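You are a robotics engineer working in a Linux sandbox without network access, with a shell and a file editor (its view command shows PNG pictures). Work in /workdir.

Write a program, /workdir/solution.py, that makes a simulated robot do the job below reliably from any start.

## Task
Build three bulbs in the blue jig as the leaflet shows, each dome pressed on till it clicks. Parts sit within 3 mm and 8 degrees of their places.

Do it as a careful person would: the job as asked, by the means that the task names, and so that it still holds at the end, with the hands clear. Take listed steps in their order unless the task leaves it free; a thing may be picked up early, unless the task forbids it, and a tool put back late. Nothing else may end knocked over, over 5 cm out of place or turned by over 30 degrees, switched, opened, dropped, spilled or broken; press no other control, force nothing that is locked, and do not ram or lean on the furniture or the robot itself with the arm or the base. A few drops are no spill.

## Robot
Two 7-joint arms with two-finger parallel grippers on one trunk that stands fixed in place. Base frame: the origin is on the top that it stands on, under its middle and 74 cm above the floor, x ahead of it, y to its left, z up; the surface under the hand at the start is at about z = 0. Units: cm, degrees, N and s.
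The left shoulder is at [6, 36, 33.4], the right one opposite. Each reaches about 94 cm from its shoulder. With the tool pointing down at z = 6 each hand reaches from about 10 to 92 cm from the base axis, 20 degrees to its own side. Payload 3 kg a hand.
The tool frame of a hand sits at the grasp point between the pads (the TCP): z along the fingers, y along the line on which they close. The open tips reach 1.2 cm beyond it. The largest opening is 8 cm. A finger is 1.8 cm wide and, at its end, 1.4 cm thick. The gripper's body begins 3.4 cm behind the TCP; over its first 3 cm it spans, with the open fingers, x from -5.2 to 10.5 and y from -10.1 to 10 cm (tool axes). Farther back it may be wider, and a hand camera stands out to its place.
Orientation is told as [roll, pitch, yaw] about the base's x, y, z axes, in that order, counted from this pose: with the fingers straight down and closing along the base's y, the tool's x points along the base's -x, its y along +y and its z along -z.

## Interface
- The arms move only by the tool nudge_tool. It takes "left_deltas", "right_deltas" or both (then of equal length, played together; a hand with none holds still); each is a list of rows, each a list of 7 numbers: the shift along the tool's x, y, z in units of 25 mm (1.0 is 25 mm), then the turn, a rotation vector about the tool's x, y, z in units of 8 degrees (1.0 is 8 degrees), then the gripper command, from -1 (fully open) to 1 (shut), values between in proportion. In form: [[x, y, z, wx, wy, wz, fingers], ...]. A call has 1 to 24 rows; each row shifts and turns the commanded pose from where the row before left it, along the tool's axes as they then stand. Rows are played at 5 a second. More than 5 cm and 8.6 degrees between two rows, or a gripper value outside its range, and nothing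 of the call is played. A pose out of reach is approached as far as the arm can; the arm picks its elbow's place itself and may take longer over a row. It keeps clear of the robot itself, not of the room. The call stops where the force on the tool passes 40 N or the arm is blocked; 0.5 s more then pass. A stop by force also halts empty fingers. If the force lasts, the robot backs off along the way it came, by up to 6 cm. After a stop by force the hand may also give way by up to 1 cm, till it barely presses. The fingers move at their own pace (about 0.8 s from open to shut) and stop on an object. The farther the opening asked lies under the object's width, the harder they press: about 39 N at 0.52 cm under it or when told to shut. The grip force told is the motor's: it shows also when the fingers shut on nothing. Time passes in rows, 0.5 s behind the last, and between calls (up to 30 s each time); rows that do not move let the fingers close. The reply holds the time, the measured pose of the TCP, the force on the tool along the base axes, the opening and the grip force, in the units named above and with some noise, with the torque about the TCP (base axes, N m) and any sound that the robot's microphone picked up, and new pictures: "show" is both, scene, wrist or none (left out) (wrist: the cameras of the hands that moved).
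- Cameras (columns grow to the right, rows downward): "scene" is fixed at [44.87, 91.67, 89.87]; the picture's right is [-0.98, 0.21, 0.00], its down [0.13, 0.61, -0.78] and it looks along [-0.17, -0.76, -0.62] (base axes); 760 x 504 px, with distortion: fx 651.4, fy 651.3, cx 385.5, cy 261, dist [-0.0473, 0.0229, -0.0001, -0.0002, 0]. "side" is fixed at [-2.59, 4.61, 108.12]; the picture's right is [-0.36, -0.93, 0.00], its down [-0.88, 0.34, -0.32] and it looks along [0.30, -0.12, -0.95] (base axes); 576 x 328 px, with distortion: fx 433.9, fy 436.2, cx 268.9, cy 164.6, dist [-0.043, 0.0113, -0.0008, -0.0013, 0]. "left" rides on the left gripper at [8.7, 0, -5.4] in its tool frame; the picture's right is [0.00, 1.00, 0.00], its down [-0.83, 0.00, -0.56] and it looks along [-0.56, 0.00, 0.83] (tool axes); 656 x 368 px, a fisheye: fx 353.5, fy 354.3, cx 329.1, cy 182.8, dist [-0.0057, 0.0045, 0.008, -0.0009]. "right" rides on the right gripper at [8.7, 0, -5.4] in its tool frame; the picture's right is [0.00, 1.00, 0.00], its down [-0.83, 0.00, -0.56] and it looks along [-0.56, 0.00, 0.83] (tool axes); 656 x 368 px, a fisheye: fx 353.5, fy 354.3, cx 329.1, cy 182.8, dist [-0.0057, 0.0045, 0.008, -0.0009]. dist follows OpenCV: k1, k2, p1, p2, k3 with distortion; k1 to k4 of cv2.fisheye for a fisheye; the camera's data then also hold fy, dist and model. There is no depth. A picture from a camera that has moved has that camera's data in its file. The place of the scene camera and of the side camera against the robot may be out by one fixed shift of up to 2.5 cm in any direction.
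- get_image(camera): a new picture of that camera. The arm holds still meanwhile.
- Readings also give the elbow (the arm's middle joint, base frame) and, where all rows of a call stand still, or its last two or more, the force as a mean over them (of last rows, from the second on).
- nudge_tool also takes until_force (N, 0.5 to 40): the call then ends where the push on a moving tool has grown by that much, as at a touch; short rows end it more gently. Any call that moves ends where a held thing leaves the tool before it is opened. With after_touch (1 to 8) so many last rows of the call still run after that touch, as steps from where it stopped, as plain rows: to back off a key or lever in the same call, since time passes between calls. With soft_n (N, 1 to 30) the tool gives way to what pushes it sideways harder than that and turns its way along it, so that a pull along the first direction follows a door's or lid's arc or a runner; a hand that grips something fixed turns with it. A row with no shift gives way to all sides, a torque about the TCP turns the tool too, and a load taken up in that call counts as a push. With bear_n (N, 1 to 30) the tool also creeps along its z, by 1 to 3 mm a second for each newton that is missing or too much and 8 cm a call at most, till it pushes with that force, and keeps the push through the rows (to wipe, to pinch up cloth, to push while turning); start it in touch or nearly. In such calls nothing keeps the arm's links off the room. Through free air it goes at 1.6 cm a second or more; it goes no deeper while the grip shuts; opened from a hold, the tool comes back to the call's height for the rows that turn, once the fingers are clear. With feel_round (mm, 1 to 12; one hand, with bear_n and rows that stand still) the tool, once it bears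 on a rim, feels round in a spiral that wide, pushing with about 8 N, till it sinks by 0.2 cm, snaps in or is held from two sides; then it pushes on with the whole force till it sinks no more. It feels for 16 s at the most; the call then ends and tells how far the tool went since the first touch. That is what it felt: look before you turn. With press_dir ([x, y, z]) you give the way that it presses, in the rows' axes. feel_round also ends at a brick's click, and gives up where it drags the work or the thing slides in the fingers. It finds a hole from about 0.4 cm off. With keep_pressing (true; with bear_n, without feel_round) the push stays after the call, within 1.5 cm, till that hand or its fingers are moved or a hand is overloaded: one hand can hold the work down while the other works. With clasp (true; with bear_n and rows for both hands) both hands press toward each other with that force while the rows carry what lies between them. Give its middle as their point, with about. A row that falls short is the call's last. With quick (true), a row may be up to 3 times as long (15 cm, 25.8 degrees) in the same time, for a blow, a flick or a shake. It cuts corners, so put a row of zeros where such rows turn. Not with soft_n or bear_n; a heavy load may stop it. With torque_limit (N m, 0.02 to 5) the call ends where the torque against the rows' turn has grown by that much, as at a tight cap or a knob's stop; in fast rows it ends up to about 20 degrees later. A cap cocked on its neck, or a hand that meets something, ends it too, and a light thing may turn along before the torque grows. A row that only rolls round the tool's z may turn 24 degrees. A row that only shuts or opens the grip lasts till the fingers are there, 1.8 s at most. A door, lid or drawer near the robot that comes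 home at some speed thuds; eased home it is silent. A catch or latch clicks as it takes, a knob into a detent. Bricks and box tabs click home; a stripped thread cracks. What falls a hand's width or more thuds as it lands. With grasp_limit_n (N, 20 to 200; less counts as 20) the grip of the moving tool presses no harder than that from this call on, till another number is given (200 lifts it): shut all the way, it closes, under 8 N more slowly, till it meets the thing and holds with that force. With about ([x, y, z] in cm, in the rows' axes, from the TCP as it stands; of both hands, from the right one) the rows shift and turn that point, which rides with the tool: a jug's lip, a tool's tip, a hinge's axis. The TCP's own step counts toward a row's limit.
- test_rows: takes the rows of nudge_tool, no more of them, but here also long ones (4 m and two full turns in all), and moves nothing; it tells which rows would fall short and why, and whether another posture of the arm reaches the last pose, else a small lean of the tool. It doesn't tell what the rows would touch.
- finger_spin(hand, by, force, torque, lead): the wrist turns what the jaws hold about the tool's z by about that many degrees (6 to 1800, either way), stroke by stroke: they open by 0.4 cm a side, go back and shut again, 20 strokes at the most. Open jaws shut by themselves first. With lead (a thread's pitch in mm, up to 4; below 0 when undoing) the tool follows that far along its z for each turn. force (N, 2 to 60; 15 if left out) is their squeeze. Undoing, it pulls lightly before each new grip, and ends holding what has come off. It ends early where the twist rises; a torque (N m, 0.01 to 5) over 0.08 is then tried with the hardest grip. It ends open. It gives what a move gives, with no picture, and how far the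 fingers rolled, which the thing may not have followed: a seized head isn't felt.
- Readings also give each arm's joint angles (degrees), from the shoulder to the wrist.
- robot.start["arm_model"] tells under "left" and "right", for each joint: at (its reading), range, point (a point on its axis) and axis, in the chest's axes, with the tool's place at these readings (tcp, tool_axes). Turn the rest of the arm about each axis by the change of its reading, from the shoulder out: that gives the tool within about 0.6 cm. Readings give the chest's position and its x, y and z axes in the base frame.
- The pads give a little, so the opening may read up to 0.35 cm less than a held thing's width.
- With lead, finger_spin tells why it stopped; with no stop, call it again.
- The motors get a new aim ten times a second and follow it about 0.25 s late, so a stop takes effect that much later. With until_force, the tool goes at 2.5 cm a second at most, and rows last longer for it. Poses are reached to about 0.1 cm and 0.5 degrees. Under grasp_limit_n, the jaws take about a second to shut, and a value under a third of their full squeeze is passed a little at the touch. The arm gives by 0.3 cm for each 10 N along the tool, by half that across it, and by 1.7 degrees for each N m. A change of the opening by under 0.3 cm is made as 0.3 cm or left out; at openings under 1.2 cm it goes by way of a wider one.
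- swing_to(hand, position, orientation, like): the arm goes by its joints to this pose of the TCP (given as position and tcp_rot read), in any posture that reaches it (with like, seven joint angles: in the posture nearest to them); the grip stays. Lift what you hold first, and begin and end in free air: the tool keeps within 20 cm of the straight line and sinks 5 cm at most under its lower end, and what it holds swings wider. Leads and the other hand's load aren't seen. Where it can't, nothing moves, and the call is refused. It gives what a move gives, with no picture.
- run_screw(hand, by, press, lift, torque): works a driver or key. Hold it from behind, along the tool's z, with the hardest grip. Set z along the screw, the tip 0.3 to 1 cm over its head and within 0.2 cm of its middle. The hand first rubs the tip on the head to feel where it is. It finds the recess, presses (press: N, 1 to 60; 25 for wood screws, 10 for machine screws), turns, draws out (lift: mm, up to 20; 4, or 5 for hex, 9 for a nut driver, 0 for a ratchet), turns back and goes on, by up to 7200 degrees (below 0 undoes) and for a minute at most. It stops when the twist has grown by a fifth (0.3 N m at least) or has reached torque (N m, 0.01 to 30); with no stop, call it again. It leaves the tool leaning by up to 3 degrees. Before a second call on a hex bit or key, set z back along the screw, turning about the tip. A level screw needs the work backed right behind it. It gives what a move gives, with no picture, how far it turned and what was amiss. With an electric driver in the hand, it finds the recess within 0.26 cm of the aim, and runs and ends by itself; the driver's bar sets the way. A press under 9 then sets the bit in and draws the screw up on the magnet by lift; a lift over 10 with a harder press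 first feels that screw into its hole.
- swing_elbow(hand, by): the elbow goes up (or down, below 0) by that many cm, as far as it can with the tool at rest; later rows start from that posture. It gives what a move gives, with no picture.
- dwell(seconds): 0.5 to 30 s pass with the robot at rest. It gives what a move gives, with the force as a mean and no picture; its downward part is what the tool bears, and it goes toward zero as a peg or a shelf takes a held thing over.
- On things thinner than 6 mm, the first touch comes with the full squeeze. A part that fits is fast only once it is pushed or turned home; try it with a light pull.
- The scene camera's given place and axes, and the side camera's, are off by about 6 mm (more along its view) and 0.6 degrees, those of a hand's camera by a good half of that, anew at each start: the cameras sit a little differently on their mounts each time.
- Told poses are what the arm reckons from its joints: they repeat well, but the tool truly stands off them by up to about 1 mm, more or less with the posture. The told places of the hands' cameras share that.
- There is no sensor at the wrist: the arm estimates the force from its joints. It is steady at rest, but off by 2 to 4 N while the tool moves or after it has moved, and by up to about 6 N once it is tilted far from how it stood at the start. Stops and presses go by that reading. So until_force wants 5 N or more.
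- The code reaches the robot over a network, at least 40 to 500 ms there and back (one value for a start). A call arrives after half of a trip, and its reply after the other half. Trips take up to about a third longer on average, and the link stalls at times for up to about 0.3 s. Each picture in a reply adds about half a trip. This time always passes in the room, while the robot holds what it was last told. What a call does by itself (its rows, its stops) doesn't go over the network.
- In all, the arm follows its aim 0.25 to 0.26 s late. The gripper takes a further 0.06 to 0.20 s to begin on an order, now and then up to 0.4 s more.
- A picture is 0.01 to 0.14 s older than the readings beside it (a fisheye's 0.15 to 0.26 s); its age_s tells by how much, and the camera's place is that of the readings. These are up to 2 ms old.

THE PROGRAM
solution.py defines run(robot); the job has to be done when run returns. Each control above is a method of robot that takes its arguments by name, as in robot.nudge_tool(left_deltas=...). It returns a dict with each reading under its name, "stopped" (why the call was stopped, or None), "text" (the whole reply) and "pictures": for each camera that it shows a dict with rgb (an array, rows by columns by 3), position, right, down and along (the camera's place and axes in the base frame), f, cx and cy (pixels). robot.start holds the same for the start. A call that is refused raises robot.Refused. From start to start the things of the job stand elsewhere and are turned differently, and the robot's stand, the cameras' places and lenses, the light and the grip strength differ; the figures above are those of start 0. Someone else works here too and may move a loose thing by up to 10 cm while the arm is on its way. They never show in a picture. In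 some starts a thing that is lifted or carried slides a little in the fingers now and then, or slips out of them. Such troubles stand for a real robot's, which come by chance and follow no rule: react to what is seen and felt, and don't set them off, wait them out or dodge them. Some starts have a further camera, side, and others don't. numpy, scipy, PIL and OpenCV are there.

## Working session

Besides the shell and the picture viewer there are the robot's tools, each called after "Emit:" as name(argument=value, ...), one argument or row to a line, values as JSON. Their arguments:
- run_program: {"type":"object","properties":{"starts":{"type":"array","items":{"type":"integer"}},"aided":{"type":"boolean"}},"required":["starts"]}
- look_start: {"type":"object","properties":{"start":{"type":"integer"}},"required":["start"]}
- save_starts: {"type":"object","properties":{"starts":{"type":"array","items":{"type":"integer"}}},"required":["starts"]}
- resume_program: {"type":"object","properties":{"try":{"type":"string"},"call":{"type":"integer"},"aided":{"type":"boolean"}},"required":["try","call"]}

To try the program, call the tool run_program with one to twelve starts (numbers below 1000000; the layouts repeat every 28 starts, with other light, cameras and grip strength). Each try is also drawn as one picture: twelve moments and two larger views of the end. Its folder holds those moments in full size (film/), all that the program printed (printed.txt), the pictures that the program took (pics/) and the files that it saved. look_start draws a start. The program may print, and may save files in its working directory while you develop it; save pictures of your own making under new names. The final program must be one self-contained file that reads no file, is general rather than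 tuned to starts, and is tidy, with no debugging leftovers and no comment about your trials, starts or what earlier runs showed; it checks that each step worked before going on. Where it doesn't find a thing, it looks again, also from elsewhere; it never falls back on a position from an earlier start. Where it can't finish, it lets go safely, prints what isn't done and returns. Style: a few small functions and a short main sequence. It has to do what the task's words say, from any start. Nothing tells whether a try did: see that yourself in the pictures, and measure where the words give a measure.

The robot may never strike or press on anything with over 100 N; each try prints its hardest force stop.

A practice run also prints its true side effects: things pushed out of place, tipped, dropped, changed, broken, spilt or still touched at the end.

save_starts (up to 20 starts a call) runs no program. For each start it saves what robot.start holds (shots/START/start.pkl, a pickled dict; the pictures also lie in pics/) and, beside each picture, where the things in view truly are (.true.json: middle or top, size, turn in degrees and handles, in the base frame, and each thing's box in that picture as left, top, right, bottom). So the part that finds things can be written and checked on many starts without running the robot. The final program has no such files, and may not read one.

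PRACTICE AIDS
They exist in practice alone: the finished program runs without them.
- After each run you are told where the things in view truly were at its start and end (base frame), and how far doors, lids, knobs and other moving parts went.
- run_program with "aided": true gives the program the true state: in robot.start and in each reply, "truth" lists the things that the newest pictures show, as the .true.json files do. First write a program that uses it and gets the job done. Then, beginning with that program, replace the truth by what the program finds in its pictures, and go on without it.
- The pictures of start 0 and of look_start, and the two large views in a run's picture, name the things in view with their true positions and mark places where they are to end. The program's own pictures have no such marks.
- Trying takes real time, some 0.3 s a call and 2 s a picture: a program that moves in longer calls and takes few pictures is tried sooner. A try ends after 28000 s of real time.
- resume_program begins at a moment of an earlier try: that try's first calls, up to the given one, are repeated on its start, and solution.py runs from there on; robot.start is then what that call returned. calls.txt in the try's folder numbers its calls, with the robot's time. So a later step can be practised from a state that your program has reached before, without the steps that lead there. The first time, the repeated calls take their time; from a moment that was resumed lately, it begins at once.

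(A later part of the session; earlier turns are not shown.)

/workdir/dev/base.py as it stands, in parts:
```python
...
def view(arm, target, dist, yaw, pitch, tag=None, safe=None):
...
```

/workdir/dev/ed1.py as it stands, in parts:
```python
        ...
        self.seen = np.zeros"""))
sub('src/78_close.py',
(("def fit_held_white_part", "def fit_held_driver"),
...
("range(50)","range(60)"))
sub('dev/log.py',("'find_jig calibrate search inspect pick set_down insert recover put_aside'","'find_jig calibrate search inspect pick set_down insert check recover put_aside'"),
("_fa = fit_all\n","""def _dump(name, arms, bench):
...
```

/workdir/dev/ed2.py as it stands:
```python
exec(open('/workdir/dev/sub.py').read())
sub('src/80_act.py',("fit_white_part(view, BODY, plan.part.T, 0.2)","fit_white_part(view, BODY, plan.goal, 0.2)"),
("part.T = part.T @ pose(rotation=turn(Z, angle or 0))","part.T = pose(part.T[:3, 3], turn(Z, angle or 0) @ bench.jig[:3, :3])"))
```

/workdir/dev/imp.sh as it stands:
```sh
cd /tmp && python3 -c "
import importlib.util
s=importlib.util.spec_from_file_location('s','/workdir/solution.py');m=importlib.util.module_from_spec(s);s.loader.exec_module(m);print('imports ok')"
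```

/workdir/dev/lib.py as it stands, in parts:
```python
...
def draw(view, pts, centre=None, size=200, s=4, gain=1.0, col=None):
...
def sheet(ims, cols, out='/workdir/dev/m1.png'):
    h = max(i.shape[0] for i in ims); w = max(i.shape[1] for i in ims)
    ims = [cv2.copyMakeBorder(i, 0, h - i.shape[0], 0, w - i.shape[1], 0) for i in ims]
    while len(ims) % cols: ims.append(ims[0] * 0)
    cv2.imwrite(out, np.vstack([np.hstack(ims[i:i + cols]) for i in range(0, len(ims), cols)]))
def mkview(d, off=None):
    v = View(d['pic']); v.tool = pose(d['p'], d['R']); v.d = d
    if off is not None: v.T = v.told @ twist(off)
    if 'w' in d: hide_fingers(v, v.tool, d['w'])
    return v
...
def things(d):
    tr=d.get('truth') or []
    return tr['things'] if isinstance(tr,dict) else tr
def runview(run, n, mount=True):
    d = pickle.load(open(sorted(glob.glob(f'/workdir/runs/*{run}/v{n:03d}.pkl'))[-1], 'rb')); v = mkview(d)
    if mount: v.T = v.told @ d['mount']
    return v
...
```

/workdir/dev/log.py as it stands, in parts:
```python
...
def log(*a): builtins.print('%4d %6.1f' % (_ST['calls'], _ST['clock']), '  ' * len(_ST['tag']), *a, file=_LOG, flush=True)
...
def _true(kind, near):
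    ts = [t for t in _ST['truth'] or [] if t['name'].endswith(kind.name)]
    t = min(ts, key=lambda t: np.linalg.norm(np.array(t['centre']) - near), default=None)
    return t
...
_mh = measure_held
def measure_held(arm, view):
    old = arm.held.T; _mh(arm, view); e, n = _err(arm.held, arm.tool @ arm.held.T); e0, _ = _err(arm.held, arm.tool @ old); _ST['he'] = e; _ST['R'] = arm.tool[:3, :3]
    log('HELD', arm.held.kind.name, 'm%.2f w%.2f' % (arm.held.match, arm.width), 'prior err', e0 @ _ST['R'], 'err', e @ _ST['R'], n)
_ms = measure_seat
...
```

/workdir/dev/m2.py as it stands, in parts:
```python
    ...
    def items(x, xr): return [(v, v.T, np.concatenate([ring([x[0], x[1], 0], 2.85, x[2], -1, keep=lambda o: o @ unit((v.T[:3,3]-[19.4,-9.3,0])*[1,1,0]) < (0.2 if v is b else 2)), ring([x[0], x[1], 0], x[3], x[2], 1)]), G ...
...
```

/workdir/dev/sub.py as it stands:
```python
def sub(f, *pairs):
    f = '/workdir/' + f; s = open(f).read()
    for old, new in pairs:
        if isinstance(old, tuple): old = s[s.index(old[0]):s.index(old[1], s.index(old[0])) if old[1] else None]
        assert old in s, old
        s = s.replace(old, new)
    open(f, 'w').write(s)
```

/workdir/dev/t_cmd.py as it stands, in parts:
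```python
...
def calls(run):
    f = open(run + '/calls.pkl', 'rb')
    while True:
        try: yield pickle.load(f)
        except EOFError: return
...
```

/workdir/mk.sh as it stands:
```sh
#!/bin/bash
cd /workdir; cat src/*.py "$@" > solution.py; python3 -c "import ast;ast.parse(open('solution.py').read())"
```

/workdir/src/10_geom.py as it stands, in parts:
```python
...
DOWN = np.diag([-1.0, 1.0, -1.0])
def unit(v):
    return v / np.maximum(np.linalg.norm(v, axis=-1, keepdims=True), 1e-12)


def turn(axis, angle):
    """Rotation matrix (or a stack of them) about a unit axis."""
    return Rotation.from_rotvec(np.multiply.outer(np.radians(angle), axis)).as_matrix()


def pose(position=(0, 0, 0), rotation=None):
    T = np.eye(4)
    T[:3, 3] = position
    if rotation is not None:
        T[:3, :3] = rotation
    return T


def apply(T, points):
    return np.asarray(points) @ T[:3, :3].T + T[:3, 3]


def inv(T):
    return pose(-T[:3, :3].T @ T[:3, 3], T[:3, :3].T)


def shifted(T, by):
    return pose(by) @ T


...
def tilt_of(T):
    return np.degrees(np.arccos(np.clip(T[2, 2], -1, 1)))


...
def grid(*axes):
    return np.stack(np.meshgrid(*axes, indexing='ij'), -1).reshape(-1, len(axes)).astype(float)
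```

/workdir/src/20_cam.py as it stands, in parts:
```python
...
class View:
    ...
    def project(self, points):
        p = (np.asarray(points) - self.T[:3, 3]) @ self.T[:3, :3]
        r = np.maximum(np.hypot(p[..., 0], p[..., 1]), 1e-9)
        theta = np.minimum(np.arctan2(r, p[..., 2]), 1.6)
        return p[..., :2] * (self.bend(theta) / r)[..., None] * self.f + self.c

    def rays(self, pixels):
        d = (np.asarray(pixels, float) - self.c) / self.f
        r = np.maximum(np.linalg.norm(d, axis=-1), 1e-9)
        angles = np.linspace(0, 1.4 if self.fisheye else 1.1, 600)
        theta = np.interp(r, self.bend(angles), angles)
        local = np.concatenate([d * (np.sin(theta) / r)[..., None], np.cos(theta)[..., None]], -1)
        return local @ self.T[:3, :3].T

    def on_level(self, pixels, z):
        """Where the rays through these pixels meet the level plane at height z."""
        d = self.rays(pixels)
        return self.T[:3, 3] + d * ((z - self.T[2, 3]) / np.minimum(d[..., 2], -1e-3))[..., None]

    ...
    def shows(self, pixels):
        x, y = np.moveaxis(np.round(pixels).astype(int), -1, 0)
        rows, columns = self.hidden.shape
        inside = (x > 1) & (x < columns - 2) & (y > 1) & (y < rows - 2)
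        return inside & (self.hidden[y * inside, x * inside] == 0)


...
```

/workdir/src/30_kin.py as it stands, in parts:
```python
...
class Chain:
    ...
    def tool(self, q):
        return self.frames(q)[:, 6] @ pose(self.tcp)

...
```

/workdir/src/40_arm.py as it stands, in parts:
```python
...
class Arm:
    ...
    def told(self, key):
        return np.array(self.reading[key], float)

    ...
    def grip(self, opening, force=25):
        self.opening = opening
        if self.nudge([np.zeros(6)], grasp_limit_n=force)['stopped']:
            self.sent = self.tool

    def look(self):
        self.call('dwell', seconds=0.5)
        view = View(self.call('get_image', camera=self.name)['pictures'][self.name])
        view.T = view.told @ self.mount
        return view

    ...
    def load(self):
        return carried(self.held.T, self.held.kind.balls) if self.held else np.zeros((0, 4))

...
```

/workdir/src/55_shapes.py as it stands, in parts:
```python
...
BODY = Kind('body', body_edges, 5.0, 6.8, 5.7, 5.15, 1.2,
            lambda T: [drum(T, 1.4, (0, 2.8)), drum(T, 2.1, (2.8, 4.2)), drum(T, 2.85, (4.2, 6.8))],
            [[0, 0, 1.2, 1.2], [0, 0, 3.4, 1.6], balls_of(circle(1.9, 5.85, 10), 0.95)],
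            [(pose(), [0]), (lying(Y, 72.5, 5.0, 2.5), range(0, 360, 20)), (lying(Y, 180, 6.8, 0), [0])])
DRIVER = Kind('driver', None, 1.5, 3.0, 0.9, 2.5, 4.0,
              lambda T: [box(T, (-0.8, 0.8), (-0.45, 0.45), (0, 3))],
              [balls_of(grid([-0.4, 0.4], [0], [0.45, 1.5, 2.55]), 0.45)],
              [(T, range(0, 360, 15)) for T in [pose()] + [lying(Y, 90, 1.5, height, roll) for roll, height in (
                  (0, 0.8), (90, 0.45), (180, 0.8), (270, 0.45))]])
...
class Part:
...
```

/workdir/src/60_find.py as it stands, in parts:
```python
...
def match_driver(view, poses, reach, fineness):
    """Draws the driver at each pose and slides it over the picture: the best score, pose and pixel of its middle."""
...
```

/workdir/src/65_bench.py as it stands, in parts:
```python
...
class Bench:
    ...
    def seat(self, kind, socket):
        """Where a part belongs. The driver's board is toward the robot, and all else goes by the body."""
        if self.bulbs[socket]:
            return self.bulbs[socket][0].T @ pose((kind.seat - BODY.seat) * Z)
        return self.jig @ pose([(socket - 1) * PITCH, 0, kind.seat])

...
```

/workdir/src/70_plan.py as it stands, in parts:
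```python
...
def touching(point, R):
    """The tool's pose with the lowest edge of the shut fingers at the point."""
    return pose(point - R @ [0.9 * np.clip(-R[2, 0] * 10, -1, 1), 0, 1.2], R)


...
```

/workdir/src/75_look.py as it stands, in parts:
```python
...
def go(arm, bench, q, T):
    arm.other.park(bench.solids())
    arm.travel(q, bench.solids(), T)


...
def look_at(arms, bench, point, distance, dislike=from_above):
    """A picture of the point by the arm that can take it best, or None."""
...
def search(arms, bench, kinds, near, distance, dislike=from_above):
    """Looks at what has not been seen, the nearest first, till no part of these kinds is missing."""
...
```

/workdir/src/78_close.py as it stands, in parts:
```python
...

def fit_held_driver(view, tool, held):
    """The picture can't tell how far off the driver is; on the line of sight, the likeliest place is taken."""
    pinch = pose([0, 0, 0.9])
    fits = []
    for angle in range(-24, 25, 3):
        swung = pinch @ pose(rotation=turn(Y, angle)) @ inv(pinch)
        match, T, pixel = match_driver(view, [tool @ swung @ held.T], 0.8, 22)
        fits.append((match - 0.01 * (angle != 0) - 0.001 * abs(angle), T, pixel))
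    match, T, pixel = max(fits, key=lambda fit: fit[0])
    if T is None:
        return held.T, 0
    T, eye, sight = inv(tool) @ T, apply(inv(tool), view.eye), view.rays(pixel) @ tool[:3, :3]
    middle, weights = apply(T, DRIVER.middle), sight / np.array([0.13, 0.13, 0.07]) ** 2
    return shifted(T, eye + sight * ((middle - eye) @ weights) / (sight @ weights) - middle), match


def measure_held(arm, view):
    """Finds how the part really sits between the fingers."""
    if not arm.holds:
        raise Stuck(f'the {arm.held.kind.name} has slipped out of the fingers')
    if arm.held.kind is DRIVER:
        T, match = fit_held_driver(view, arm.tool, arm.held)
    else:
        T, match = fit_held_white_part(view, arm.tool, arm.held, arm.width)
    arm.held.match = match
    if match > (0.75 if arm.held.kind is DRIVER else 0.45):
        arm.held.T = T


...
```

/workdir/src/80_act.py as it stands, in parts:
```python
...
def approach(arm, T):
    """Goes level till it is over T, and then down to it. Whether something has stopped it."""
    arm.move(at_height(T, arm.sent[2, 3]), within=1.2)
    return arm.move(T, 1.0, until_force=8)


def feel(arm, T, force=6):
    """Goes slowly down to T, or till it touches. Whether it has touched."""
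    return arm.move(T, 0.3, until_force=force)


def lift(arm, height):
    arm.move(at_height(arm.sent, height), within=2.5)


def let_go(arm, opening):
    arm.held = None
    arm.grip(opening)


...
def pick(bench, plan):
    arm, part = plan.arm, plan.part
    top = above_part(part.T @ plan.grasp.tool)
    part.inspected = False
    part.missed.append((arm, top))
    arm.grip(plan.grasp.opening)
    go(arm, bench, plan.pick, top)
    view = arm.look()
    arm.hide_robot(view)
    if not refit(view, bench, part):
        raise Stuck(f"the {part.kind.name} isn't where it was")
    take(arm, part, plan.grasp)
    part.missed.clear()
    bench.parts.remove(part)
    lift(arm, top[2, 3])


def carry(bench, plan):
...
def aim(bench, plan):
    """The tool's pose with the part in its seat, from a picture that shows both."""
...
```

```bash
cd /workdir && grep -n "sock2" runs/032_start197/log.txt | tail -4 | cut -c1-60; awk '/===== driver/{f=1} f' runs/032_start197/log.txt | grep -vE " pic " | awk '/insert.*driver.*sock2/{f=1} f' | cut -c1-200 | head -40
```

```text
131: 282  493.0  insert  <plan left <body [42.2   0.85 -0.05
136: 289  501.1  check  <plan left <body [ 29.18 -31.78   1.
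166: 348  591.7  pick  <plan right <driver [ 9.13 14.62  0. 
169: 362  624.0  insert  <plan right <driver [ 9.03 14.7   0
 362  624.0  insert  <plan right <driver [ 9.03 14.7   0.  ] yaw-56 tilt0.0 m0.94 d23> cost8.7 sock2 goal[ 29.18 -31.78   4.  ] g[0. 0. 0.]>
 364  625.0    HELD driver m0.89 w0.78 prior err [ 0.06 -0.03 -0.32] err [ 0.31 -0.   -0.24] tilt 0.1/1 yaw -89/-89.0
 364  625.0    SEAT shift [0.02 0.05 0.  ] err [0.07 0.01 0.  ] REL [-0.25  0.01  0.24]
 367  629.4    ! row 3   F by as muc  [ 29.2  -32.03   8.98] w 0.78 foot 5.20
 370  631.7    HELD driver m0.88 w0.78 prior err [ 0.36  0.03 -0.24] err [ 0.29  0.01 -0.26] tilt 0.1/2 yaw -89/-89.0
 370  631.7    SEAT shift [0.02 0.03 0.  ] err [0.04 0.   0.  ] REL [-0.25 -0.01  0.26]
 373  636.1    ! row 3   F by as muc  [ 29.24 -32.02   8.99] w 0.78 foot 5.23
 374  637.1    ! row 3   the held thing left the tool; the comma  [ 29.22 -32.01  13.29] w 0.09 foot 9.53
 374  637.1    STUCK the driver has slipped out of the fingers
 374  637.1  recover  
 376  639.7    search   [body driver plate dome] [ 29.22 -32.01  13.29] 36
 429  734.2  search   [driver] [ 29.19 -22.98   0.  ] 36 
 484  835.5  search   [driver] [ 29.19 -22.98   0.  ] 30 
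 518  888.3    ! ght ha was blocked; the commanded pose is now t  [ 46.6  -31.96  18.91] w 0.09 
 536  918.6  search   [driver] [ 29.19 -22.98   0.  ] 28 
 586  996.9  real 1091.3887021541595 cpu 107.448989356
```

```bash
cd /workdir && cat > /tmp/t4.py <<'EOF'
import glob,re,numpy as np
rows=[]
for d in sorted(glob.glob('/workdir/runs/0[23][0-9]_start*')):
    if d[14:17] in ('020','021','027','028','025','030','031'): continue
    try: L=open(d+'/log.txt').read().split('\n')
    except: continue
    first=False
    for l in L:
        if ('insert  <plan' in l or 'set_down  <plan' in l) and '<driver' in l: first=l.split()[2]; g=l[l.rfind('g['):]
        m=re.search(r'HELD driver m([\d.]+) w([\d.]+) prior err \[([^\]]*)\] err \[([^\]]*)\]',l)
        if m and first:
            p=np.array(m[3].split(),float); e=np.array(m[4].split(),float); rows.append((d[14:],first,p,e,float(m[1]),float(m[2]),g)); first=False
I=[r for r in rows if r[1]=='insert']; P=np.array([r[2] for r in I]); E=np.array([r[3] for r in I])
print(len(I),'prior sd',np.nanstd(P,0).round(3),'mean',np.nanmean(P,0).round(3),'post sd',np.nanstd(E,0).round(3),np.nanmean(E,0).round(3))
for r in rows:
    if r[1]=='insert' and (abs(r[2][2])>.13 or abs(r[2][0])>.2 or abs(r[3][0])>.19): print(*r)
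EOF
python3 /tmp/t4.py; cat dev/lib.py | head -40; grep -n "pic" runs/032_start197/log.txt | awk '$2>=360 && $2<=382' | cut -c1-100
```

```text
205 prior sd [0.089 0.056 0.065] mean [ 0.035  0.005 -0.012] post sd [0.094 0.082 0.078] [0.083 0.009 0.02 ]
022_start128 insert [ 0.45 -0.02  0.14] [ 0.45 -0.19  0.16] 0.87 0.78 g[0. 0. 0.]>
023_start125 insert [ 0.07 -0.03 -0.16] [ 0.07 -0.01 -0.  ] 0.88 0.78 g[0. 0. 0.]>
023_start126 insert [-0.07  0.05 -0.2 ] [-0.07  0.02  0.14] 0.89 0.78 g[  0.   0. 180.]>
024_start137 insert [ 0.13 -0.08 -0.04] [ 0.21 -0.15 -0.01] 0.89 0.8 g[0. 0. 0.]>
024_start139 insert [ 0.18 -0.08  0.05] [0.21 0.04 0.06] 0.88 0.81 g[0. 0. 0.]>
024_start139 insert [-0.02  0.01 -0.18] [ 0.16  0.01 -0.12] 0.91 0.78 g[  0.   0. 180.]>
024_start160 insert [ 0.07 -0.07 -0.13] [ 0.24 -0.19 -0.07] 0.91 0.78 g[0. 0. 0.]>
024_start160 insert [-0.03  0.09 -0.12] [ 0.24  0.09 -0.03] 0.89 0.78 g[0. 0. 0.]>
026_start164 insert [ 0.16  0.16 -0.04] [ 0.22  0.08 -0.02] 0.9 0.81 g[  0.   0. 180.]>
026_start168 insert [-0.08  0.04  0.03] [0.26 0.06 0.14] 0.89 0.79 g[0. 0. 0.]>
026_start172 insert [ 0.04  0.06 -0.17] [ 0.2   0.14 -0.12] 0.88 0.8 g[0. 0. 0.]>
026_start174 insert [ 0.15 -0.   -0.08] [ 0.2   0.01 -0.06] 0.87 0.8 g[0. 0. 0.]>
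026_start219 insert [ 0.16  0.08 -0.06] [ 0.23  0.11 -0.04] 0.88 0.8 g[0. 0. 0.]>
026_start219 insert [ 0.22  0.02 -0.04] [ 0.27  0.07 -0.02] 0.87 0.8 g[0. 0. 0.]>
029_start183 insert [ 0.11  0.01 -0.19] [ 0.28 -0.   -0.13] 0.9 0.81 g[  0.   0. 180.]>
029_start187 insert [-0.14  0.   -0.18] [ 0.2   0.01 -0.07] 0.92 0.81 g[  0.   0. 180.]>
029_start189 insert [-0.06 -0.01 -0.35] [ 0.31 -0.07 -0.24] 0.9 0.8 g[  0.   0. 180.]>
029_start189 insert [ 0.05  0.07 -0.2 ] [ 0.18 -0.04 -0.16] 0.91 0.8 g[  0.   0. 180.]>
029_start192 insert [0.14 0.01 0.02] [0.21 0.1  0.04] 0.91 0.8 g[  0.   0. 180.]>
029_start229 insert [ 0.22  0.1  -0.16] [ 0.36 -0.06 -0.12] 0.9 0.78 g[ -0. -10.  -0.]>
032_start194 insert [ 0.18 -0.05 -0.07] [ 0.22 -0.07 -0.06] 0.9 0.81 g[  0.   0. 180.]>
032_start194 insert [ 0.1   0.01 -0.18] [ 0.33 -0.   -0.1 ] 0.91 0.78 g[  0.   0. 180.]>
032_start195 insert [ 0.09  0.01 -0.21] [ 0.26 -0.06 -0.16] 0.88 0.8 g[  0.   0. 180.]>
032_start195 insert [-0.02  0.06 -0.16] [ 0.15 -0.01 -0.11] 0.91 0.8 g[  0.   0. 180.]>
032_start197 insert [-0.01  0.02 -0.12] [ 0.22 -0.   -0.05] 0.9 0.78 g[  0.   0. 180.]>
032_start197 insert [ 0.06 -0.03 -0.32] [ 0.31 -0.   -0.24] 0.89 0.78 g[0. 0. 0.]>
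032_start200 insert [ 0.24  0.02 -0.01] [ 0.05 -0.09 -0.07] 0.87 0.81 g[0. 0. 0.]>
032_start203 insert [ 0.23 -0.04  0.02] [ 0.15 -0.16 -0.01] 0.89 0.78 g[0. 0. 0.]>
032_start207 insert [ 0.15 -0.05  0.04] [0.22 0.03 0.07] 0.91 0.8 g[  0.   0. 180.]>
import pickle, time, glob, json, sys, os
for _f in sorted(glob.glob('/workdir/src/*.py')): exec(compile(open(_f).read(), _f, 'exec'))
np.set_printoptions(precision=2, suppress=True, linewidth=200)
def loadview(f, off=None):
    d = pickle.load(open(f, 'rb')); v = View(d['pic'], tool=pose(d['p'], d['R'])); v.d = d
    if off is not None: v.T = v.told @ twist(off)
    return v
def draw(view, pts, centre=None, size=200, s=4, gain=1.0, col=None):
    im = np.clip(view.rgb[:, :, ::-1] * gain, 0, 255).astype(np.uint8)
    px = [view.project(p) if p.shape[-1] == 3 else p for p in pts]
    c = np.concatenate([p.reshape(-1, 2) for p in px]).mean(0) if centre is None else view.project(centre)
    w, h = (size, size) if np.isscalar(size) else size
    o = np.round(c - [w / 2, h / 2])
    M = np.array([[s, 0, -o[0] * s], [0, s, -o[1] * s]], float)
    im = cv2.warpAffine(im, M, (int(w * s), int(h * s)), flags=cv2.INTER_CUBIC)
    cols = [(0, 0, 255), (0, 255, 0), (255, 255, 0), (255, 0, 255), (0, 255, 255), (255, 128, 0)]
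    for i, p in enumerate(px):
        for q in p.reshape(-1, 2): cv2.circle(im, tuple(int(a) for a in np.round((q - o) * s * 4)), 4, cols[i % 6], -1, cv2.LINE_AA, 2)
    return im[::-1, ::-1].copy()
def sheet(ims, cols, out='/workdir/dev/m1.png'):
    h = max(i.shape[0] for i in ims); w = max(i.shape[1] for i in ims)
    ims = [cv2.copyMakeBorder(i, 0, h - i.shape[0], 0, w - i.shape[1], 0) for i in ims]
    while len(ims) % cols: ims.append(ims[0] * 0)
    cv2.imwrite(out, np.vstack([np.hstack(ims[i:i + cols]) for i in range(0, len(ims), cols)]))
def mkview(d, off=None):
    v = View(d['pic']); v.tool = pose(d['p'], d['R']); v.d = d
    if off is not None: v.T = v.told @ twist(off)
    if 'w' in d: hide_fingers(v, v.tool, d['w'])
    return v
def loadview(f, off=None): return mkview(pickle.load(open(f, 'rb')), off)
def show_edges(v, shape, T, size=260, s=2.5, gain=1.0, centre=None):
    e = shape(apply(inv(T), v.eye)); P = apply(T, e[:, 0]); ok = v.shows(v.project(P))
    return draw(v, [P[~ok], P[ok]], size=size, s=s, gain=gain, centre=centre)
def things(d):
    tr=d.get('truth') or []
    return tr['things'] if isinstance(tr,dict) else tr
def runview(run, n, mount=True):
    d = pickle.load(open(sorted(glob.glob(f'/workdir/runs/*{run}/v{n:03d}.pkl'))[-1], 'rb')); v = mkview(d)
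    if mount: v.T = v.told @ d['mount']
    return v
170: 364  625.0    pic 56 r T[ 29.18 -31.78  13.42][  0.1  -0.1 -89.1]
174: 370  631.7    pic 57 r T[ 29.21 -32.03  13.42][  0.1  -0.1 -89.1]
182: 380  647.1      pic 58 r T[ 35.73 -36.56  28.26][ 0.2 34.4 -1.1]
```

```bash
cd /workdir && grep -n "def calls_of" -A12 dev/lib.py; cat > /tmp/t5.py <<'EOF'
exec(open('/workdir/dev/lib.py').read())
import re
def show(run):
    d=sorted(glob.glob(f'/workdir/runs/*{run}'))[-1]
    f=open(d+'/calls.pkl','rb'); calls=[]
    while True:
        try: calls.append(pickle.load(f))
        except Exception: break
    L=open(d+'/log.txt').read().split('\n')
    for i,l in enumerate(L):
        if 'pick  <plan' in l and '<driver' in l and 'sockNone' not in l:
            a=int(l.split()[0]); arm=l.split()[4]
            b=next(int(x.split()[0]) for x in L[i:] if 'HELD' in x or 'STUCK' in x)
            out=[]
            for k in range(a,b):
                c,args,r=calls[k]
                if r[arm+'_width']>1.0 or r[arm+'_width']<.5: continue
                T=pose(r[arm+'_position'],Rotation.from_euler('xyz',r[arm+'_tcp_rot'],True).as_matrix()@DOWN)
                ts=[t for t in things(r) if 'driver' in t['name']]
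                t=min(ts,key=lambda t:np.linalg.norm(np.array(t['centre'])-T[:3,3]),default=None)
                if t and np.linalg.norm(np.array(t['centre'])-T[:3,3])<4:
                    p=apply(inv(T),np.array(t['centre'])); out.append('%s %.2f/%.2f'%(c[0],p[0],p[2]))
            print(run,a,' '.join(out))
for r in ('start197','start189','start195','start194','start199'): show(r)
EOF
python3 /tmp/t5.py
```

```text
41:def calls_of(run):
42-    f=open(sorted(glob.glob(f'/workdir/runs/*{run}/calls.pkl'))[-1],'rb'); out=[]
43-    try:
44-        while True: out.append(pickle.load(f))
45-    except EOFError: return outTraceback (most recent call last):
  File "/tmp/t5.py", line 24, in <module>
    for r in ('start197','start189','start195','start194','start199'): show(r)
                                                                       ~~~~^^^
  File "/tmp/t5.py", line 17, in show
    if r[arm+'_width']>1.0 or r[arm+'_width']<.5: continue
       ~^^^^^^^^^^^^^^
KeyError: 'left_width'
```

```bash
cd /workdir && sed -i "s/if r\[arm+'_width'\]>1.0/if arm+'_width' not in r or r[arm+'_width']>1.0/" /tmp/t5.py && python3 /tmp/t5.py
```

```text
start197 296 n -0.00/2.25 n -0.02/2.27 s 0.05/2.28 s 0.02/2.28 d 0.02/2.28
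start197 322 n 0.05/2.21 n 0.03/2.25 s 0.02/2.21 s -0.02/2.32 d -0.01/2.33
start197 348 n 0.01/2.20 n 0.03/2.19 s 0.07/2.17 s -0.01/2.51 d -0.02/2.52
start189 134 n -0.12/2.28 n -0.10/2.26 s -0.05/2.22 s -0.06/2.28 s -0.05/2.30 s -0.13/2.21 s -0.09/2.24 d -0.08/2.23
start189 191 n -0.11/2.25 n -0.07/2.26 s -0.06/2.29 s -0.14/2.31 s -0.06/2.42 s 0.01/2.58 d 0.03/2.60
start189 247 n 0.00/2.21 n -0.03/2.20 s -0.01/2.14 s 0.03/2.21 s 0.01/2.21 s -0.02/2.21 s -0.06/2.39 s -0.04/2.41 d -0.03/2.41
start195 204 n -0.06/2.18 n -0.02/2.16 s 0.00/2.17 s -0.08/2.22 d -0.09/2.23
start195 233 n -0.03/2.19 n -0.02/2.18 s -0.01/2.14 s -0.14/2.41 d -0.13/2.40
start195 285 n -0.08/2.19 n -0.02/2.15 s -0.01/2.22 s -0.01/2.13 s 0.06/2.33 s 0.01/2.33 d 0.01/2.35
start194 139 n -0.08/2.21 n -0.10/2.22 s -0.10/2.25 s -0.10/2.29 d -0.16/2.28
start194 189 n -0.19/2.23 n -0.09/2.25 s -0.12/2.22 s -0.11/2.41 d -0.11/2.41
start194 249 n 0.02/2.20 n 0.07/2.16 s -0.02/2.19 s 0.04/2.20 d 0.11/2.21
start199 159 n -0.07/2.19 n -0.06/2.20 s -0.15/2.21 s -0.11/2.21 d -0.11/2.20
start199 188 n 0.03/2.21 n 0.01/2.18 s -0.02/2.22 s -0.01/2.24 d 0.02/2.24
start199 214 n -0.13/2.22 n -0.12/2.17 s -0.16/2.22 s -0.11/2.13 s -0.12/2.23 s -0.05/2.23 s -0.10/2.28 d -0.09/2.19
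```

```bash
cd /workdir && cat > /tmp/t6.py <<'EOF'
exec(open('/workdir/dev/lib.py').read())
ims=[]
for run,c in (('032_start197',[29.2,-31.8,6]),('023_start132',None),('022_start128',None)):
    best=[]
    for f in sorted(glob.glob(f'/workdir/runs/{run}/v*.pkl')):
        d=pickle.load(open(f,'rb'))
        for t in things(d):
            if 'driver' in t['name'] and 4<t['centre'][2]<7.5 and (t.get('tilt') or 0)>4 and not d.get('held'):
                v=mkview(d); v.T=v.told@d['mount']; p=np.array(t['centre'])
                if v.shows(v.project(p[None])).all(): best.append((np.linalg.norm(v.eye-p)/unit(v.eye-p)[2]**3,f,t))
    best.sort(key=lambda b:b[0])
    for s,f,t in best[:2]:
        print(f[14:],round(s),{k:v for k,v in t.items() if k not in('box','name')})
        v=runview(run,int(f[-7:-4])); ims.append(draw(v,[np.array([t['centre']])],size=100,s=3.5))
sheet(ims,4)
EOF
python3 /tmp/t6.py; sed -n 145,250p src/60_find.py
```

```text
032_start197/v113.pkl 24 {'centre': [28.9, -32.2, 6.0], 'size': [1.6, 0.9, 3.0], 'yaw': -86.0, 'tilt': 24, 'foot_top_z': [4.2, 7.7]}
032_start197/v081.pkl 31 {'centre': [28.9, -32.2, 6.0], 'size': [1.6, 0.9, 3.0], 'yaw': -86.0, 'tilt': 24, 'foot_top_z': [4.2, 7.7]}
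023_start132/v069.pkl 28 {'centre': [29.2, -32.3, 5.7], 'size': [1.6, 0.9, 3.0], 'yaw': -90.0, 'tilt': 37, 'foot_top_z': [4.1, 7.4]}
023_start132/v056.pkl 33 {'centre': [29.2, -32.3, 5.7], 'size': [1.6, 0.9, 3.0], 'yaw': -90.0, 'tilt': 37, 'foot_top_z': [4.1, 7.4]}
def match_driver(view, poses, reach, fineness):
    """Draws the driver at each pose and slides it over the picture: the best score, pose and pixel of its middle."""
    point = apply(poses[0], DRIVER.middle)
    colours = np.dstack([ramp(view.green, 0, 0.14), ramp(view.yellow, 0.02, 0.24)])
    patch, pixels, to_patch = view.patch(colours, point, 4.4 + 2 * reach, fineness)
    shown = view.shows(pixels).astype(np.float32)
    patch *= shown[..., None]
    rim = int(reach * fineness)
    n = len(patch) - 2 * rim
    blur = 0.9 * fineness / view.scale(point) + 0.3
    best = 0.0, None, None
    for T in poses:
        drawing = np.zeros((3 * n, 3 * n, 2), np.float32)
        for corners, colour in driver_blocks(apply(inv(T), view.eye)):
            outline = cv2.convexHull(np.round((3 * (to_patch(apply(T, corners)) - rim) + 1) * 16).astype(np.int32))
            cv2.fillConvexPoly(drawing, outline, colour, shift=4)
        drawing = cv2.GaussianBlur(cv2.resize(drawing, (n, n), interpolation=cv2.INTER_AREA), (0, 0), blur)
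        near = cv2.dilate(ramp(drawing.max(2), 0.05, 0.1), np.ones((int(fineness) | 1,) * 2))
        size = (cv2.matchTemplate(shown, (drawing ** 2).sum(2), cv2.TM_CCORR)
                * cv2.matchTemplate((patch ** 2).sum(2), near, cv2.TM_CCORR))
        scores = cv2.matchTemplate(patch, drawing, cv2.TM_CCORR) / np.sqrt(np.maximum(size, 1))
        scores = cv2.resize(scores, None, fx=5, fy=5, interpolation=cv2.INTER_CUBIC)
        _, score, _, spot = cv2.minMaxLoc(scores)
        if score > best[0]:
            shift = ((np.array(spot) - 2) / 5 - rim) * view.scale(point) / fineness
            best = score, T, view.project(apply(T, DRIVER.middle)) + shift
    return best


def fit_driver(view, T, turns=range(-12, 13, 3)):
    """The driver as it fits the picture near T, on the same level."""
    for yaws in (turns, (-2, -1, 0, 1, 2)):
        centre = pose(apply(T, DRIVER.middle))
        poses = [centre @ pose(rotation=turn(Z, yaw)) @ inv(centre) @ T for yaw in yaws]
        match, T, pixel = match_driver(view, poses, 0.6, min(2 * view.scale(centre[:3, 3]), 22))
        if T is None:
            return None
        T = shifted(T, view.on_level(pixel, centre[2, 3]) - centre[:3, 3])
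    return Part(DRIVER, T, match, np.linalg.norm(T[:3, 3] - view.eye))


def find_drivers(view, allowed, floor):
    """Explains the green and yellow in the picture by drivers."""
    yellow = ramp(view.yellow, 0.08, 0.16) * ramp(view.red, 0.2, 0.14)
    left = np.maximum(ramp(view.green, 0.025, 0.06), yellow) * allowed
    scale = view.f[0] / view.eye[2]
    parts = []
    for _ in range(8):
        density = cv2.GaussianBlur(left, (0, 0), 0.6 * scale)
        if density.max() < 0.05:
            break
        pixel = np.array(cv2.minMaxLoc(density)[3], float)
        fits = []
        for rest, yaws in DRIVER.rests:
            point, z = on_sight(view, pixel, rest, DRIVER, floor)
            match, T, where = match_driver(view, [stood(rest, DRIVER, point, yaw, z) for yaw in yaws], 1.3, 9)
            if T is not None:
                point, z = on_sight(view, where, rest, DRIVER, floor)
                fits.append((match, stood(rest, DRIVER, point, yaw_of((T @ inv(rest))[:3, 0]), z)))
        fits = [fit_driver(view, T) for match, T in fits if match > max(fit[0] for fit in fits) - 0.06]
        part = max(filter(None, fits), key=lambda p: p.match, default=None)
        if part and part.match > 0.8 and all(np.linalg.norm(part.middle - other.middle) > 1 for other in parts):
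            parts.append(part)
            outline = cv2.convexHull(view.project(part.hull).round().astype(np.int32))
            cv2.fillConvexPoly(left, outline, 0)
            cv2.polylines(left, [outline], True, 0, int(0.6 * scale))
        cv2.circle(left, pixel.astype(int), int(scale), 0, -1)
    return parts


def fit_tray(views, T):
    x, match, _ = fit_edges([(view, view.grey, tray_edges) for view in views],
                            lambda x: [inv(view.T) @ T @ twist(x) for view in views],
                            [1, 1, 0.01, 0.01, 0.01, 2], (8, 5, 3))
    return T @ twist(x * (match > 0.3))


def jig_sights(view):
    return [(view, 400 * view.blue, jig_outline), (view, view.rgb[..., 2], jig_rings)]


def fit_jig(view, T, spread, reaches):
    to_camera = inv(view.T) @ T
    x, match, shown = fit_edges(jig_sights(view), lambda x: [to_camera @ twist(x)] * 2, spread, reaches)
    return T @ twist(x), match * (shown > 0.15)


def fit_mount(views, jig):
    """How the camera really sits against its told place and where the jig is, from pictures of it."""
    for view in views:
        view.T = view.told
        seen, _ = fit_jig(view, jig, [1, 1, 0.4, 0.5, 0.5, 2], (16, 10, 6, 4, 3, 2))
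        view.T = jig @ inv(seen) @ view.told
    offsets = [inv(view.T) @ jig for view in views]

    def places(x):
        return [inv(view.told @ twist(x[:6])) @ jig @ twist(x[6:]) for view in views]

    spread = np.array([0.4] * 3 + [0.4] * 3 + [1, 1, 0.05, 0.05, 0.05, 2])
    corners = grid([-10, 10], [-3, 3], [1.5])
    start = least_squares(lambda x: np.r_[np.ravel([apply(a, corners) - apply(b, corners) for a, b in zip(
        places(x), offsets)]) / 0.1, x / spread], np.zeros(12)).x
    x, match, _ = fit_edges([sight for view in views for sight in jig_sights(view)],
                            lambda x: np.repeat(places(start + x), 2, 0), spread, (4, 3, 2))
    x += start
    return twist(x[:6]), jig @ twist(x[6:]), match
```

View /workdir/dev/m1.png

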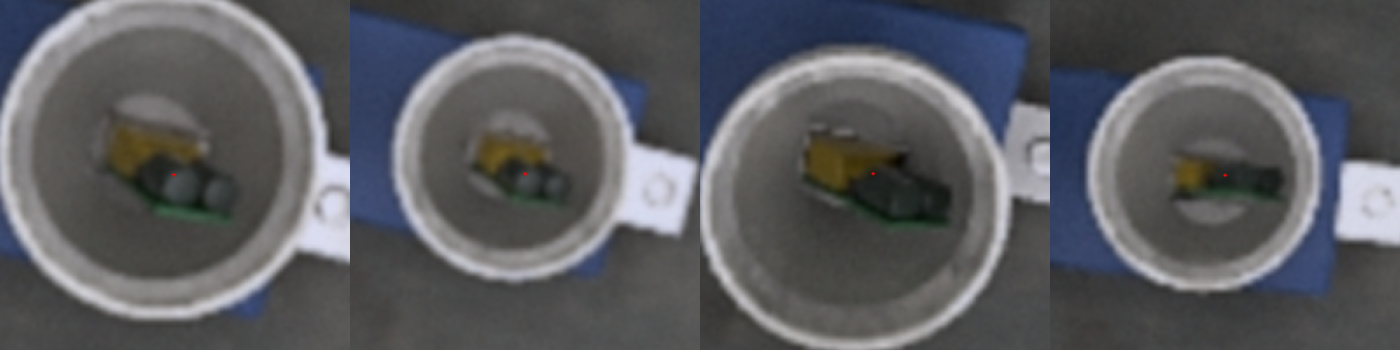

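```bash
cd /workdir && cat > /tmp/t7.py <<'EOF'
import glob,re,numpy as np
rows=[]
V=lambda s:np.array(s.split(),float)
for d in sorted(glob.glob('/workdir/runs/0[23][0-9]_start*')):
    if d[14:17] in ('020','021','027','028','025','030','031'): continue
    try: L=open(d+'/log.txt').read().split('\n')
    except: continue
    for i,l in enumerate(L):
        if 'insert  <plan' in l and '<driver' in l:
            m=re.search(r'HELD driver m([\d.]+) w([\d.]+) prior err \[([^\]]*)\] err \[([^\]]*)\] (.*)',L[i+2]); s=re.search(r'err \[([^\]]*)\] REL',L[i+3])
            if m and s and float(m[2])<1: rows.append((d[14:],V(m[3]),V(m[4]),V(s[1]),m[5],' | '.join(re.sub(r'.*foot','f',x) for x in L[i+4:i+9] if 'foot' in x)))
P,E,S=(np.array([r[k] for r in rows]) for k in (1,2,3))
n=np.array([.658,0,.753]); dl=(E-P)@n; need=S[:,0]-P[:,0]; got=E[:,0]-P[:,0]
ok=np.isfinite(dl+need); P,E,S,dl,need,got=(a[ok] for a in (P,E,S,dl,need,got)); rows=[r for r,o in zip(rows,ok) if o]
print(len(dl),'REL now mean %.3f sd %.3f'%((need-got).mean(),(need-got).std()),'no corr %.3f %.3f'%(need.mean(),need.std()),'seat',S.mean(0).round(3),S.std(0).round(3))
for lo,hi in ((-1,-.1),(-.1,-.05),(-.05,0),(0,.05),(.05,.1),(.1,.15),(.15,.2),(.2,1)):
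    k=(dl>=lo)&(dl<hi); print(lo,hi,k.sum(),'need %.2f sd %.2f got %.2f slide %.2f'%(need[k].mean(),need[k].std(),got[k].mean(),-P[k,2].mean()))
for r,a,b,c in zip(rows,dl,need,got):
    if a>.15 or r[5] and float(r[5].split()[1])>4.5: print(r[0],'d %.2f need %.2f got %.2f slide %.2f ez %.2f'%(a,b,c,-r[1][2],r[2][2]),r[4][:12],r[5])
np.save('/tmp/dd.npy',np.c_[dl,need,got,-P[:,2]])
EOF
python3 /tmp/t7.py
```

```text
205 REL now mean -0.044 sd 0.091 no corr 0.004 0.121 seat [0.039 0.004 0.034] [0.091 0.083 0.07 ]
-1 -0.1 9 need -0.22 sd 0.07 got -0.08 slide -0.02
-0.1 -0.05 8 need -0.14 sd 0.06 got -0.07 slide -0.02
-0.05 0 19 need -0.09 sd 0.07 got -0.01 slide -0.00
0 0.05 62 need -0.03 sd 0.10 got 0.02 slide -0.01
0.05 0.1 58 need 0.03 sd 0.06 got 0.05 slide 0.01
0.1 0.15 22 need 0.08 sd 0.07 got 0.10 slide 0.05
0.15 0.2 14 need 0.16 sd 0.09 got 0.15 slide 0.03
0.2 1 13 need 0.16 sd 0.11 got 0.22 slide 0.12
022_start118 d 0.25 need 0.07 got 0.00 slide 0.12 ez 0.21 tilt 0.2/2 y 
022_start119 d 0.21 need 0.12 got 0.00 slide 0.00 ez 0.28 tilt 0.3/0 y 
022_start128 d 0.02 need -0.63 got 0.00 slide -0.14 ez 0.16 tilt 0.2/1 y f 4.89 | f 4.89
023_start122 d 0.15 need 0.09 got 0.00 slide -0.04 ez 0.24 tilt 0.2/1 y 
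023_start122 d 0.15 need 0.10 got 0.00 slide -0.01 ez 0.21 tilt 0.2/2 y 
023_start125 d -0.13 need -0.26 got 0.00 slide -0.04 ez -0.13 tilt 0.1/1 y f 5.20
023_start126 d 0.26 need 0.09 got 0.00 slide 0.20 ez 0.14 tilt 0.3/0 y 
023_start132 d 0.15 need 0.16 got 0.00 slide -0.04 ez 0.24 tilt 0.2/1 y 
023_start133 d -0.14 need -0.16 got 0.00 slide -0.06 ez -0.13 tilt 0.3/1 y f 5.13
023_start134 d -0.11 need -0.25 got 0.00 slide -0.00 ez -0.15 tilt 0.6/1 y f 5.09
023_start134 d -0.12 need -0.32 got 0.00 slide 0.01 ez -0.17 tilt 0.1/0 y f 5.15
024_start138 d 0.29 need 0.38 got 0.32 slide -0.02 ez 0.12 tilt 0.2/2 y 
024_start139 d 0.16 need 0.11 got 0.18 slide 0.18 ez -0.12 tilt 0.2/1 y 
024_start160 d 0.16 need 0.02 got 0.17 slide 0.13 ez -0.07 tilt 0.1/0 y 
024_start160 d 0.25 need 0.19 got 0.27 slide 0.12 ez -0.03 tilt 0.2/0 y 
026_start165 d 0.16 need 0.16 got 0.18 slide -0.01 ez 0.07 tilt 0.2/0 y 
026_start166 d 0.20 need 0.22 got 0.22 slide -0.01 ez 0.08 tilt 0.2/1 y 
026_start168 d 0.31 need 0.34 got 0.34 slide -0.03 ez 0.14 tilt 0.1/0 y 
026_start170 d 0.16 need 0.16 got 0.17 slide -0.01 ez 0.07 tilt 0.1/1 y 
026_start170 d 0.15 need 0.12 got 0.16 slide 0.08 ez -0.02 tilt 0.3/3 y 
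029_start183 d 0.16 need 0.00 got 0.17 slide 0.19 ez -0.13 tilt 0.2/0 y 
029_start187 d 0.31 need 0.22 got 0.34 slide 0.18 ez -0.07 tilt 0.3/3 y 
029_start189 d 0.33 need 0.06 got 0.37 slide 0.35 ez -0.24 tilt 0.1/3 y 
029_start229 d 0.16 need 0.25 got 0.17 slide 0.02 ez 0.04 tilt 0.3/1 y 
032_start194 d 0.21 need 0.04 got 0.23 slide 0.18 ez -0.10 tilt 0.1/0 y 
032_start194 d 0.20 need 0.31 got 0.22 slide 0.01 ez 0.06 tilt 0.2/2 y 
032_start197 d 0.20 need 0.12 got 0.23 slide 0.12 ez -0.05 tilt 0.1/0 y 
032_start197 d 0.22 need 0.01 got 0.25 slide 0.32 ez -0.24 tilt 0.1/1 y f 5.20 | f 5.23
032_start198 d 0.20 need 0.26 got 0.23 slide 0.00 ez 0.07 tilt 0.1/2 y 
032_start198 d 0.20 need 0.25 got 0.22 slide -0.04 ez 0.11 tilt 0.2/2 y 
032_start203 d 0.16 need 0.22 got 0.18 slide 0.01 ez 0.05 tilt 0.3/1 y 
032_start204 d 0.03 need -0.04 got 0.03 slide 0.00 ez 0.01 tilt 0.2/1 y f 4.79
032_start206 d 0.20 need 0.16 got 0.23 slide 0.04 ez 0.03 tilt 0.2/2 y 
```

```bash
cd /workdir && python3 - <<'EOF'
import numpy as np
dl,need,got,sl=np.load('/tmp/dd.npy').T
k=(sl<.08)&(need>-.5)
A=np.c_[dl,np.ones_like(dl)]
c=np.linalg.lstsq(A[k],need[k],rcond=None)[0]; print(k.sum(),c,(need-A@c)[k].std(), np.sort((need-A@c)[k])[[0,1,2,-3,-2,-1]].round(2))
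k=need>-.5; A=np.c_[dl,sl,np.ones_like(dl)]
c=np.linalg.lstsq(A[k],need[k],rcond=None)[0]; print(k.sum(),c,(need-A@c)[k].std())
EOF
```

```text
180 [ 1.34816033 -0.05481545] 0.05968635279208417 [-0.18 -0.18 -0.13  0.11  0.12  0.16]
204 [ 1.31757647 -0.69943117 -0.05798619] 0.058091644436629
```

```bash
cd /workdir && cp -r src /tmp/src_032 && python3 - <<'EOF'
exec(open('/workdir/dev/sub.py').read())
sub('src/78_close.py',
 (('def fit_held_driver(view, tool, held):','    pinch = pose'),
  '''def fit_held_driver(view, tool, held, spread):
    """The picture can't tell how far off the driver is; on the line of sight, the likeliest place is taken.

    The spread tells how unsure its place is along the base's axes."""
'''),
 (("    T, eye, sight = inv(tool) @ T","def measure_held"),
  '''    eye, sight = view.eye - 0.055 * tool[:3, 0], view.rays(pixel)      # its colours show a little toward the camera
    middle, weights = apply(T, DRIVER.middle), sight / np.square(spread)
    return inv(tool) @ shifted(T, eye + sight * ((middle - eye) @ weights) / (sight @ weights) - middle), match


'''),
 ('''def measure_held(arm, view):
    """Finds how the part really sits between the fingers."""''','''def measure_held(arm, view, standing=False):
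    """Finds how the part really sits between the fingers. While it stands, its height is sure; later it may slide."""'''),
 ("fit_held_driver(view, arm.tool, arm.held)","fit_held_driver(view, arm.tool, arm.held, (0.13, 0.13, 0.04) if standing else (0.05, 0.05, 0.15))"))
sub('src/80_act.py',
 ("""    part.missed.clear()
    bench.parts.remove(part)
""","""    part.missed.clear()
    bench.parts.remove(part)
    if part.kind is DRIVER:
        measure_held(arm, arm.look(), standing=True)
"""))
sub('dev/log.py',("def measure_held(arm, view):","def measure_held(arm, view, **k):"),("_mh(arm, view);","_mh(arm, view, **k);"),("log('HELD', arm","log('HELD0' if k else 'HELD', arm"))
EOF
sed -n 40,68p src/78_close.py; grep -n "def rays" -A6 src/20_cam.py; grep -n "def patch" -A14 src/20_cam.py; grep -n HELD dev/brief.py
```

```text
    return best


def fit_held_driver(view, tool, held, spread):
    """The picture can't tell how far off the driver is; on the line of sight, the likeliest place is taken.

    The spread tells how unsure its place is along the base's axes."""
    pinch = pose([0, 0, 0.9])
    fits = []
    for angle in range(-24, 25, 3):
        swung = pinch @ pose(rotation=turn(Y, angle)) @ inv(pinch)
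        match, T, pixel = match_driver(view, [tool @ swung @ held.T], 0.8, 22)
        fits.append((match - 0.01 * (angle != 0) - 0.001 * abs(angle), T, pixel))
    match, T, pixel = max(fits, key=lambda fit: fit[0])
    if T is None:
        return held.T, 0
    eye, sight = view.eye - 0.055 * tool[:3, 0], view.rays(pixel)      # its colours show a little toward the camera
    middle, weights = apply(T, DRIVER.middle), sight / np.square(spread)
    return inv(tool) @ shifted(T, eye + sight * ((middle - eye) @ weights) / (sight @ weights) - middle), match


def measure_held(arm, view, standing=False):
    """Finds how the part really sits between the fingers. While it stands, its height is sure; later it may slide."""
    if not arm.holds:
        raise Stuck(f'the {arm.held.kind.name} has slipped out of the fingers')
    if arm.held.kind is DRIVER:
        T, match = fit_held_driver(view, arm.tool, arm.held, (0.13, 0.13, 0.04) if standing else (0.05, 0.05, 0.15))
    else:
        T, match = fit_held_white_part(view, arm.tool, arm.held, arm.width)
46:    def rays(self, pixels):
47-        d = (np.asarray(pixels, float) - self.c) / self.f
48-        r = np.maximum(np.linalg.norm(d, axis=-1), 1e-9)
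49-        angles = np.linspace(0, 1.4 if self.fisheye else 1.1, 600)
50-        theta = np.interp(r, self.bend(angles), angles)
51-        local = np.concatenate([d * (np.sin(theta) / r)[..., None], np.cos(theta)[..., None]], -1)
52-        return local @ self.T[:3, :3].T
75:    def patch(self, image, point, size, fineness):
76-        """A square of the picture round the point, size cm wide, and what takes points to its pixels."""
77-        zoom, middle, n = fineness / self.scale(point), self.project(point), int(size * fineness)
78-        if zoom < 0.8:
79-            image = cv2.GaussianBlur(image, (0, 0), 0.4 / zoom)
80-        pixels = middle + (grid(range(n), range(n))[:, ::-1].reshape(n, n, 2) - n // 2) / zoom
81-        return sample(image, pixels), pixels, lambda points: (self.project(points) - middle) * zoom + n // 2
82-
83-    def shows(self, pixels):
84-        x, y = np.moveaxis(np.round(pixels).astype(int), -1, 0)
85-        rows, columns = self.hidden.shape
86-        inside = (x > 1) & (x < columns - 2) & (y > 1) & (y < rows - 2)
87-        return inside & (self.hidden[y * inside, x * inside] == 0)
88-
89-
17:        elif s.startswith('HELD'): cur += ' ' + s.split()[2]
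```

```bash
cd /workdir && cat > dev/x_askew.py <<'EOF'

# ==== dev: let drivers go badly over the pocket, and try to right them
def find_in_body(view, body):
    centre = pose(apply(body, 4.6 * Z), body[:3, :3])
    poses = [centre @ pose(rotation=turn(X, b) @ turn(Y, a)) @ pose(-DRIVER.middle)
             for a, b in grid(range(-45, 46, 9), range(-36, 37, 9))]
    match, T, pixel = match_driver(view, poses, 1.0, 12)
    return T is not None and Part(DRIVER, shifted(T, view.on_level(pixel, centre[2, 3]) - centre[:3, 3]), match)
def _look_in(bench, plan):
    view = look_at([plan.arm], bench, apply(plan.goal, 2 * Z), 16, lambda swivel, tilt, R: abs(swivel) / 120 + tilt / 5)
    body = bench.bulbs[plan.socket][0].T
    d = find_in_body(view, body); t = _true(DRIVER, plan.goal[:3, 3])
    log('INBODY', d and '%s axis %s m%.2f' % (d.middle - body[:3, 3] * [1, 1, 0], d.T[:3, 2], d.match), 'TRUE', np.array(t['centre']) - body[:3, 3] * [1, 1, 0], t.get('tilt'), t['yaw'], t.get('foot_top_z'))
    return d, t
def _stroke(bench, plan, d):
    arm = plan.arm
    out = unit((apply(d.T, 3 * Z) - plan.goal[:3, 3]) * [1, 1, 0])
    arm.grip(0); go(arm, bench, plan.place, plan.over)
    T = touching(apply(plan.goal, 3 * Z) + 0.8 * out, arm.sent[:3, :3])
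    if approach(arm, shifted(T, 1.3 * Z)) or feel(arm, shifted(T, -0.5 * Z)):
        log('touch', arm.tool[2, 3] - T[2, 3])
        feel(arm, shifted(arm.sent, -1.6 * out - 0.25 * Z), 12)
    lift(arm, plan.over[2, 3])
_ins = insert; _rng = np.random.default_rng(int(time.time() * 1000) % 100000)
def insert(bench, plan):
    if plan.part.kind is not DRIVER: return _ins(bench, plan)
    arm, height = plan.arm, plan.arm.sent[2, 3]
    T = aim(bench, plan)
    h = _rng.choice([1.15, 1.15, 2.5, 5.0]); a = _rng.choice([0, 180, 0, 180, 90, 270, 45, 135]) + _rng.normal(0, 10)
    off = turn(Z, a + 90) @ X * (_rng.uniform(.3, .5) if h < 2 else _rng.uniform(0.1, .4))
    log('STAGE h', h, 'off', off)
    approach(arm, shifted(T, h * Z + off)); let_go(arm, 1.3); lift(arm, height)
    plan.part.T = bench.seat(DRIVER, plan.socket); bench.bulbs[plan.socket].append(plan.part)
    for k in range(4):
        d, t = _look_in(bench, plan)
        if not d or (t.get('tilt') or 0) < 5 and t['centre'][2] < 5.7 or k == 3: break
        _stroke(bench, plan, d)
_pk = pick
def pick(bench, plan):
    _pk(bench, plan)
    if plan.part.kind is DRIVER: plan.arm.look()
_fa2 = fit_all
def fit_all(arms, bench, kind):
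    if kind in (BODY, DRIVER): _fa2(arms, bench, kind)
EOF
./mk.sh dev/log.py dev/x_askew.py && bash dev/imp.sh && cat > /tmp/t8.py <<'EOF'
exec(open('/workdir/dev/lib.py').read())
src=open('/workdir/dev/x_askew.py').read(); exec(src[:src.index('def _look_in')])
for run,n in (('032_start197',113),('032_start197',81),('023_start132',69),('023_start132',56)):
    v=runview(run,n); t=time.time(); d=find_in_body(v,pose([29.2,-31.8,1.2],turn(Z,-90))); print(d.middle,d.T[:3,2],tilt_of(d.T).round(),round(d.match,2),round(time.time()-t,1))
EOF
python3 /tmp/t8.py
```

```text
imports ok
[ 28.87 -32.2    5.8 ] [-0.15 -0.31  0.94] 20.0 0.92 0.2
[ 28.92 -32.25   5.8 ] [-0.14 -0.45  0.88] 28.0 0.9 0.2
[ 29.05 -32.46   5.8 ] [ 0.   -0.71  0.71] 45.0 0.93 0.2
[ 29.07 -32.44   5.8 ] [ 0.   -0.59  0.81] 36.0 0.92 0.2
```

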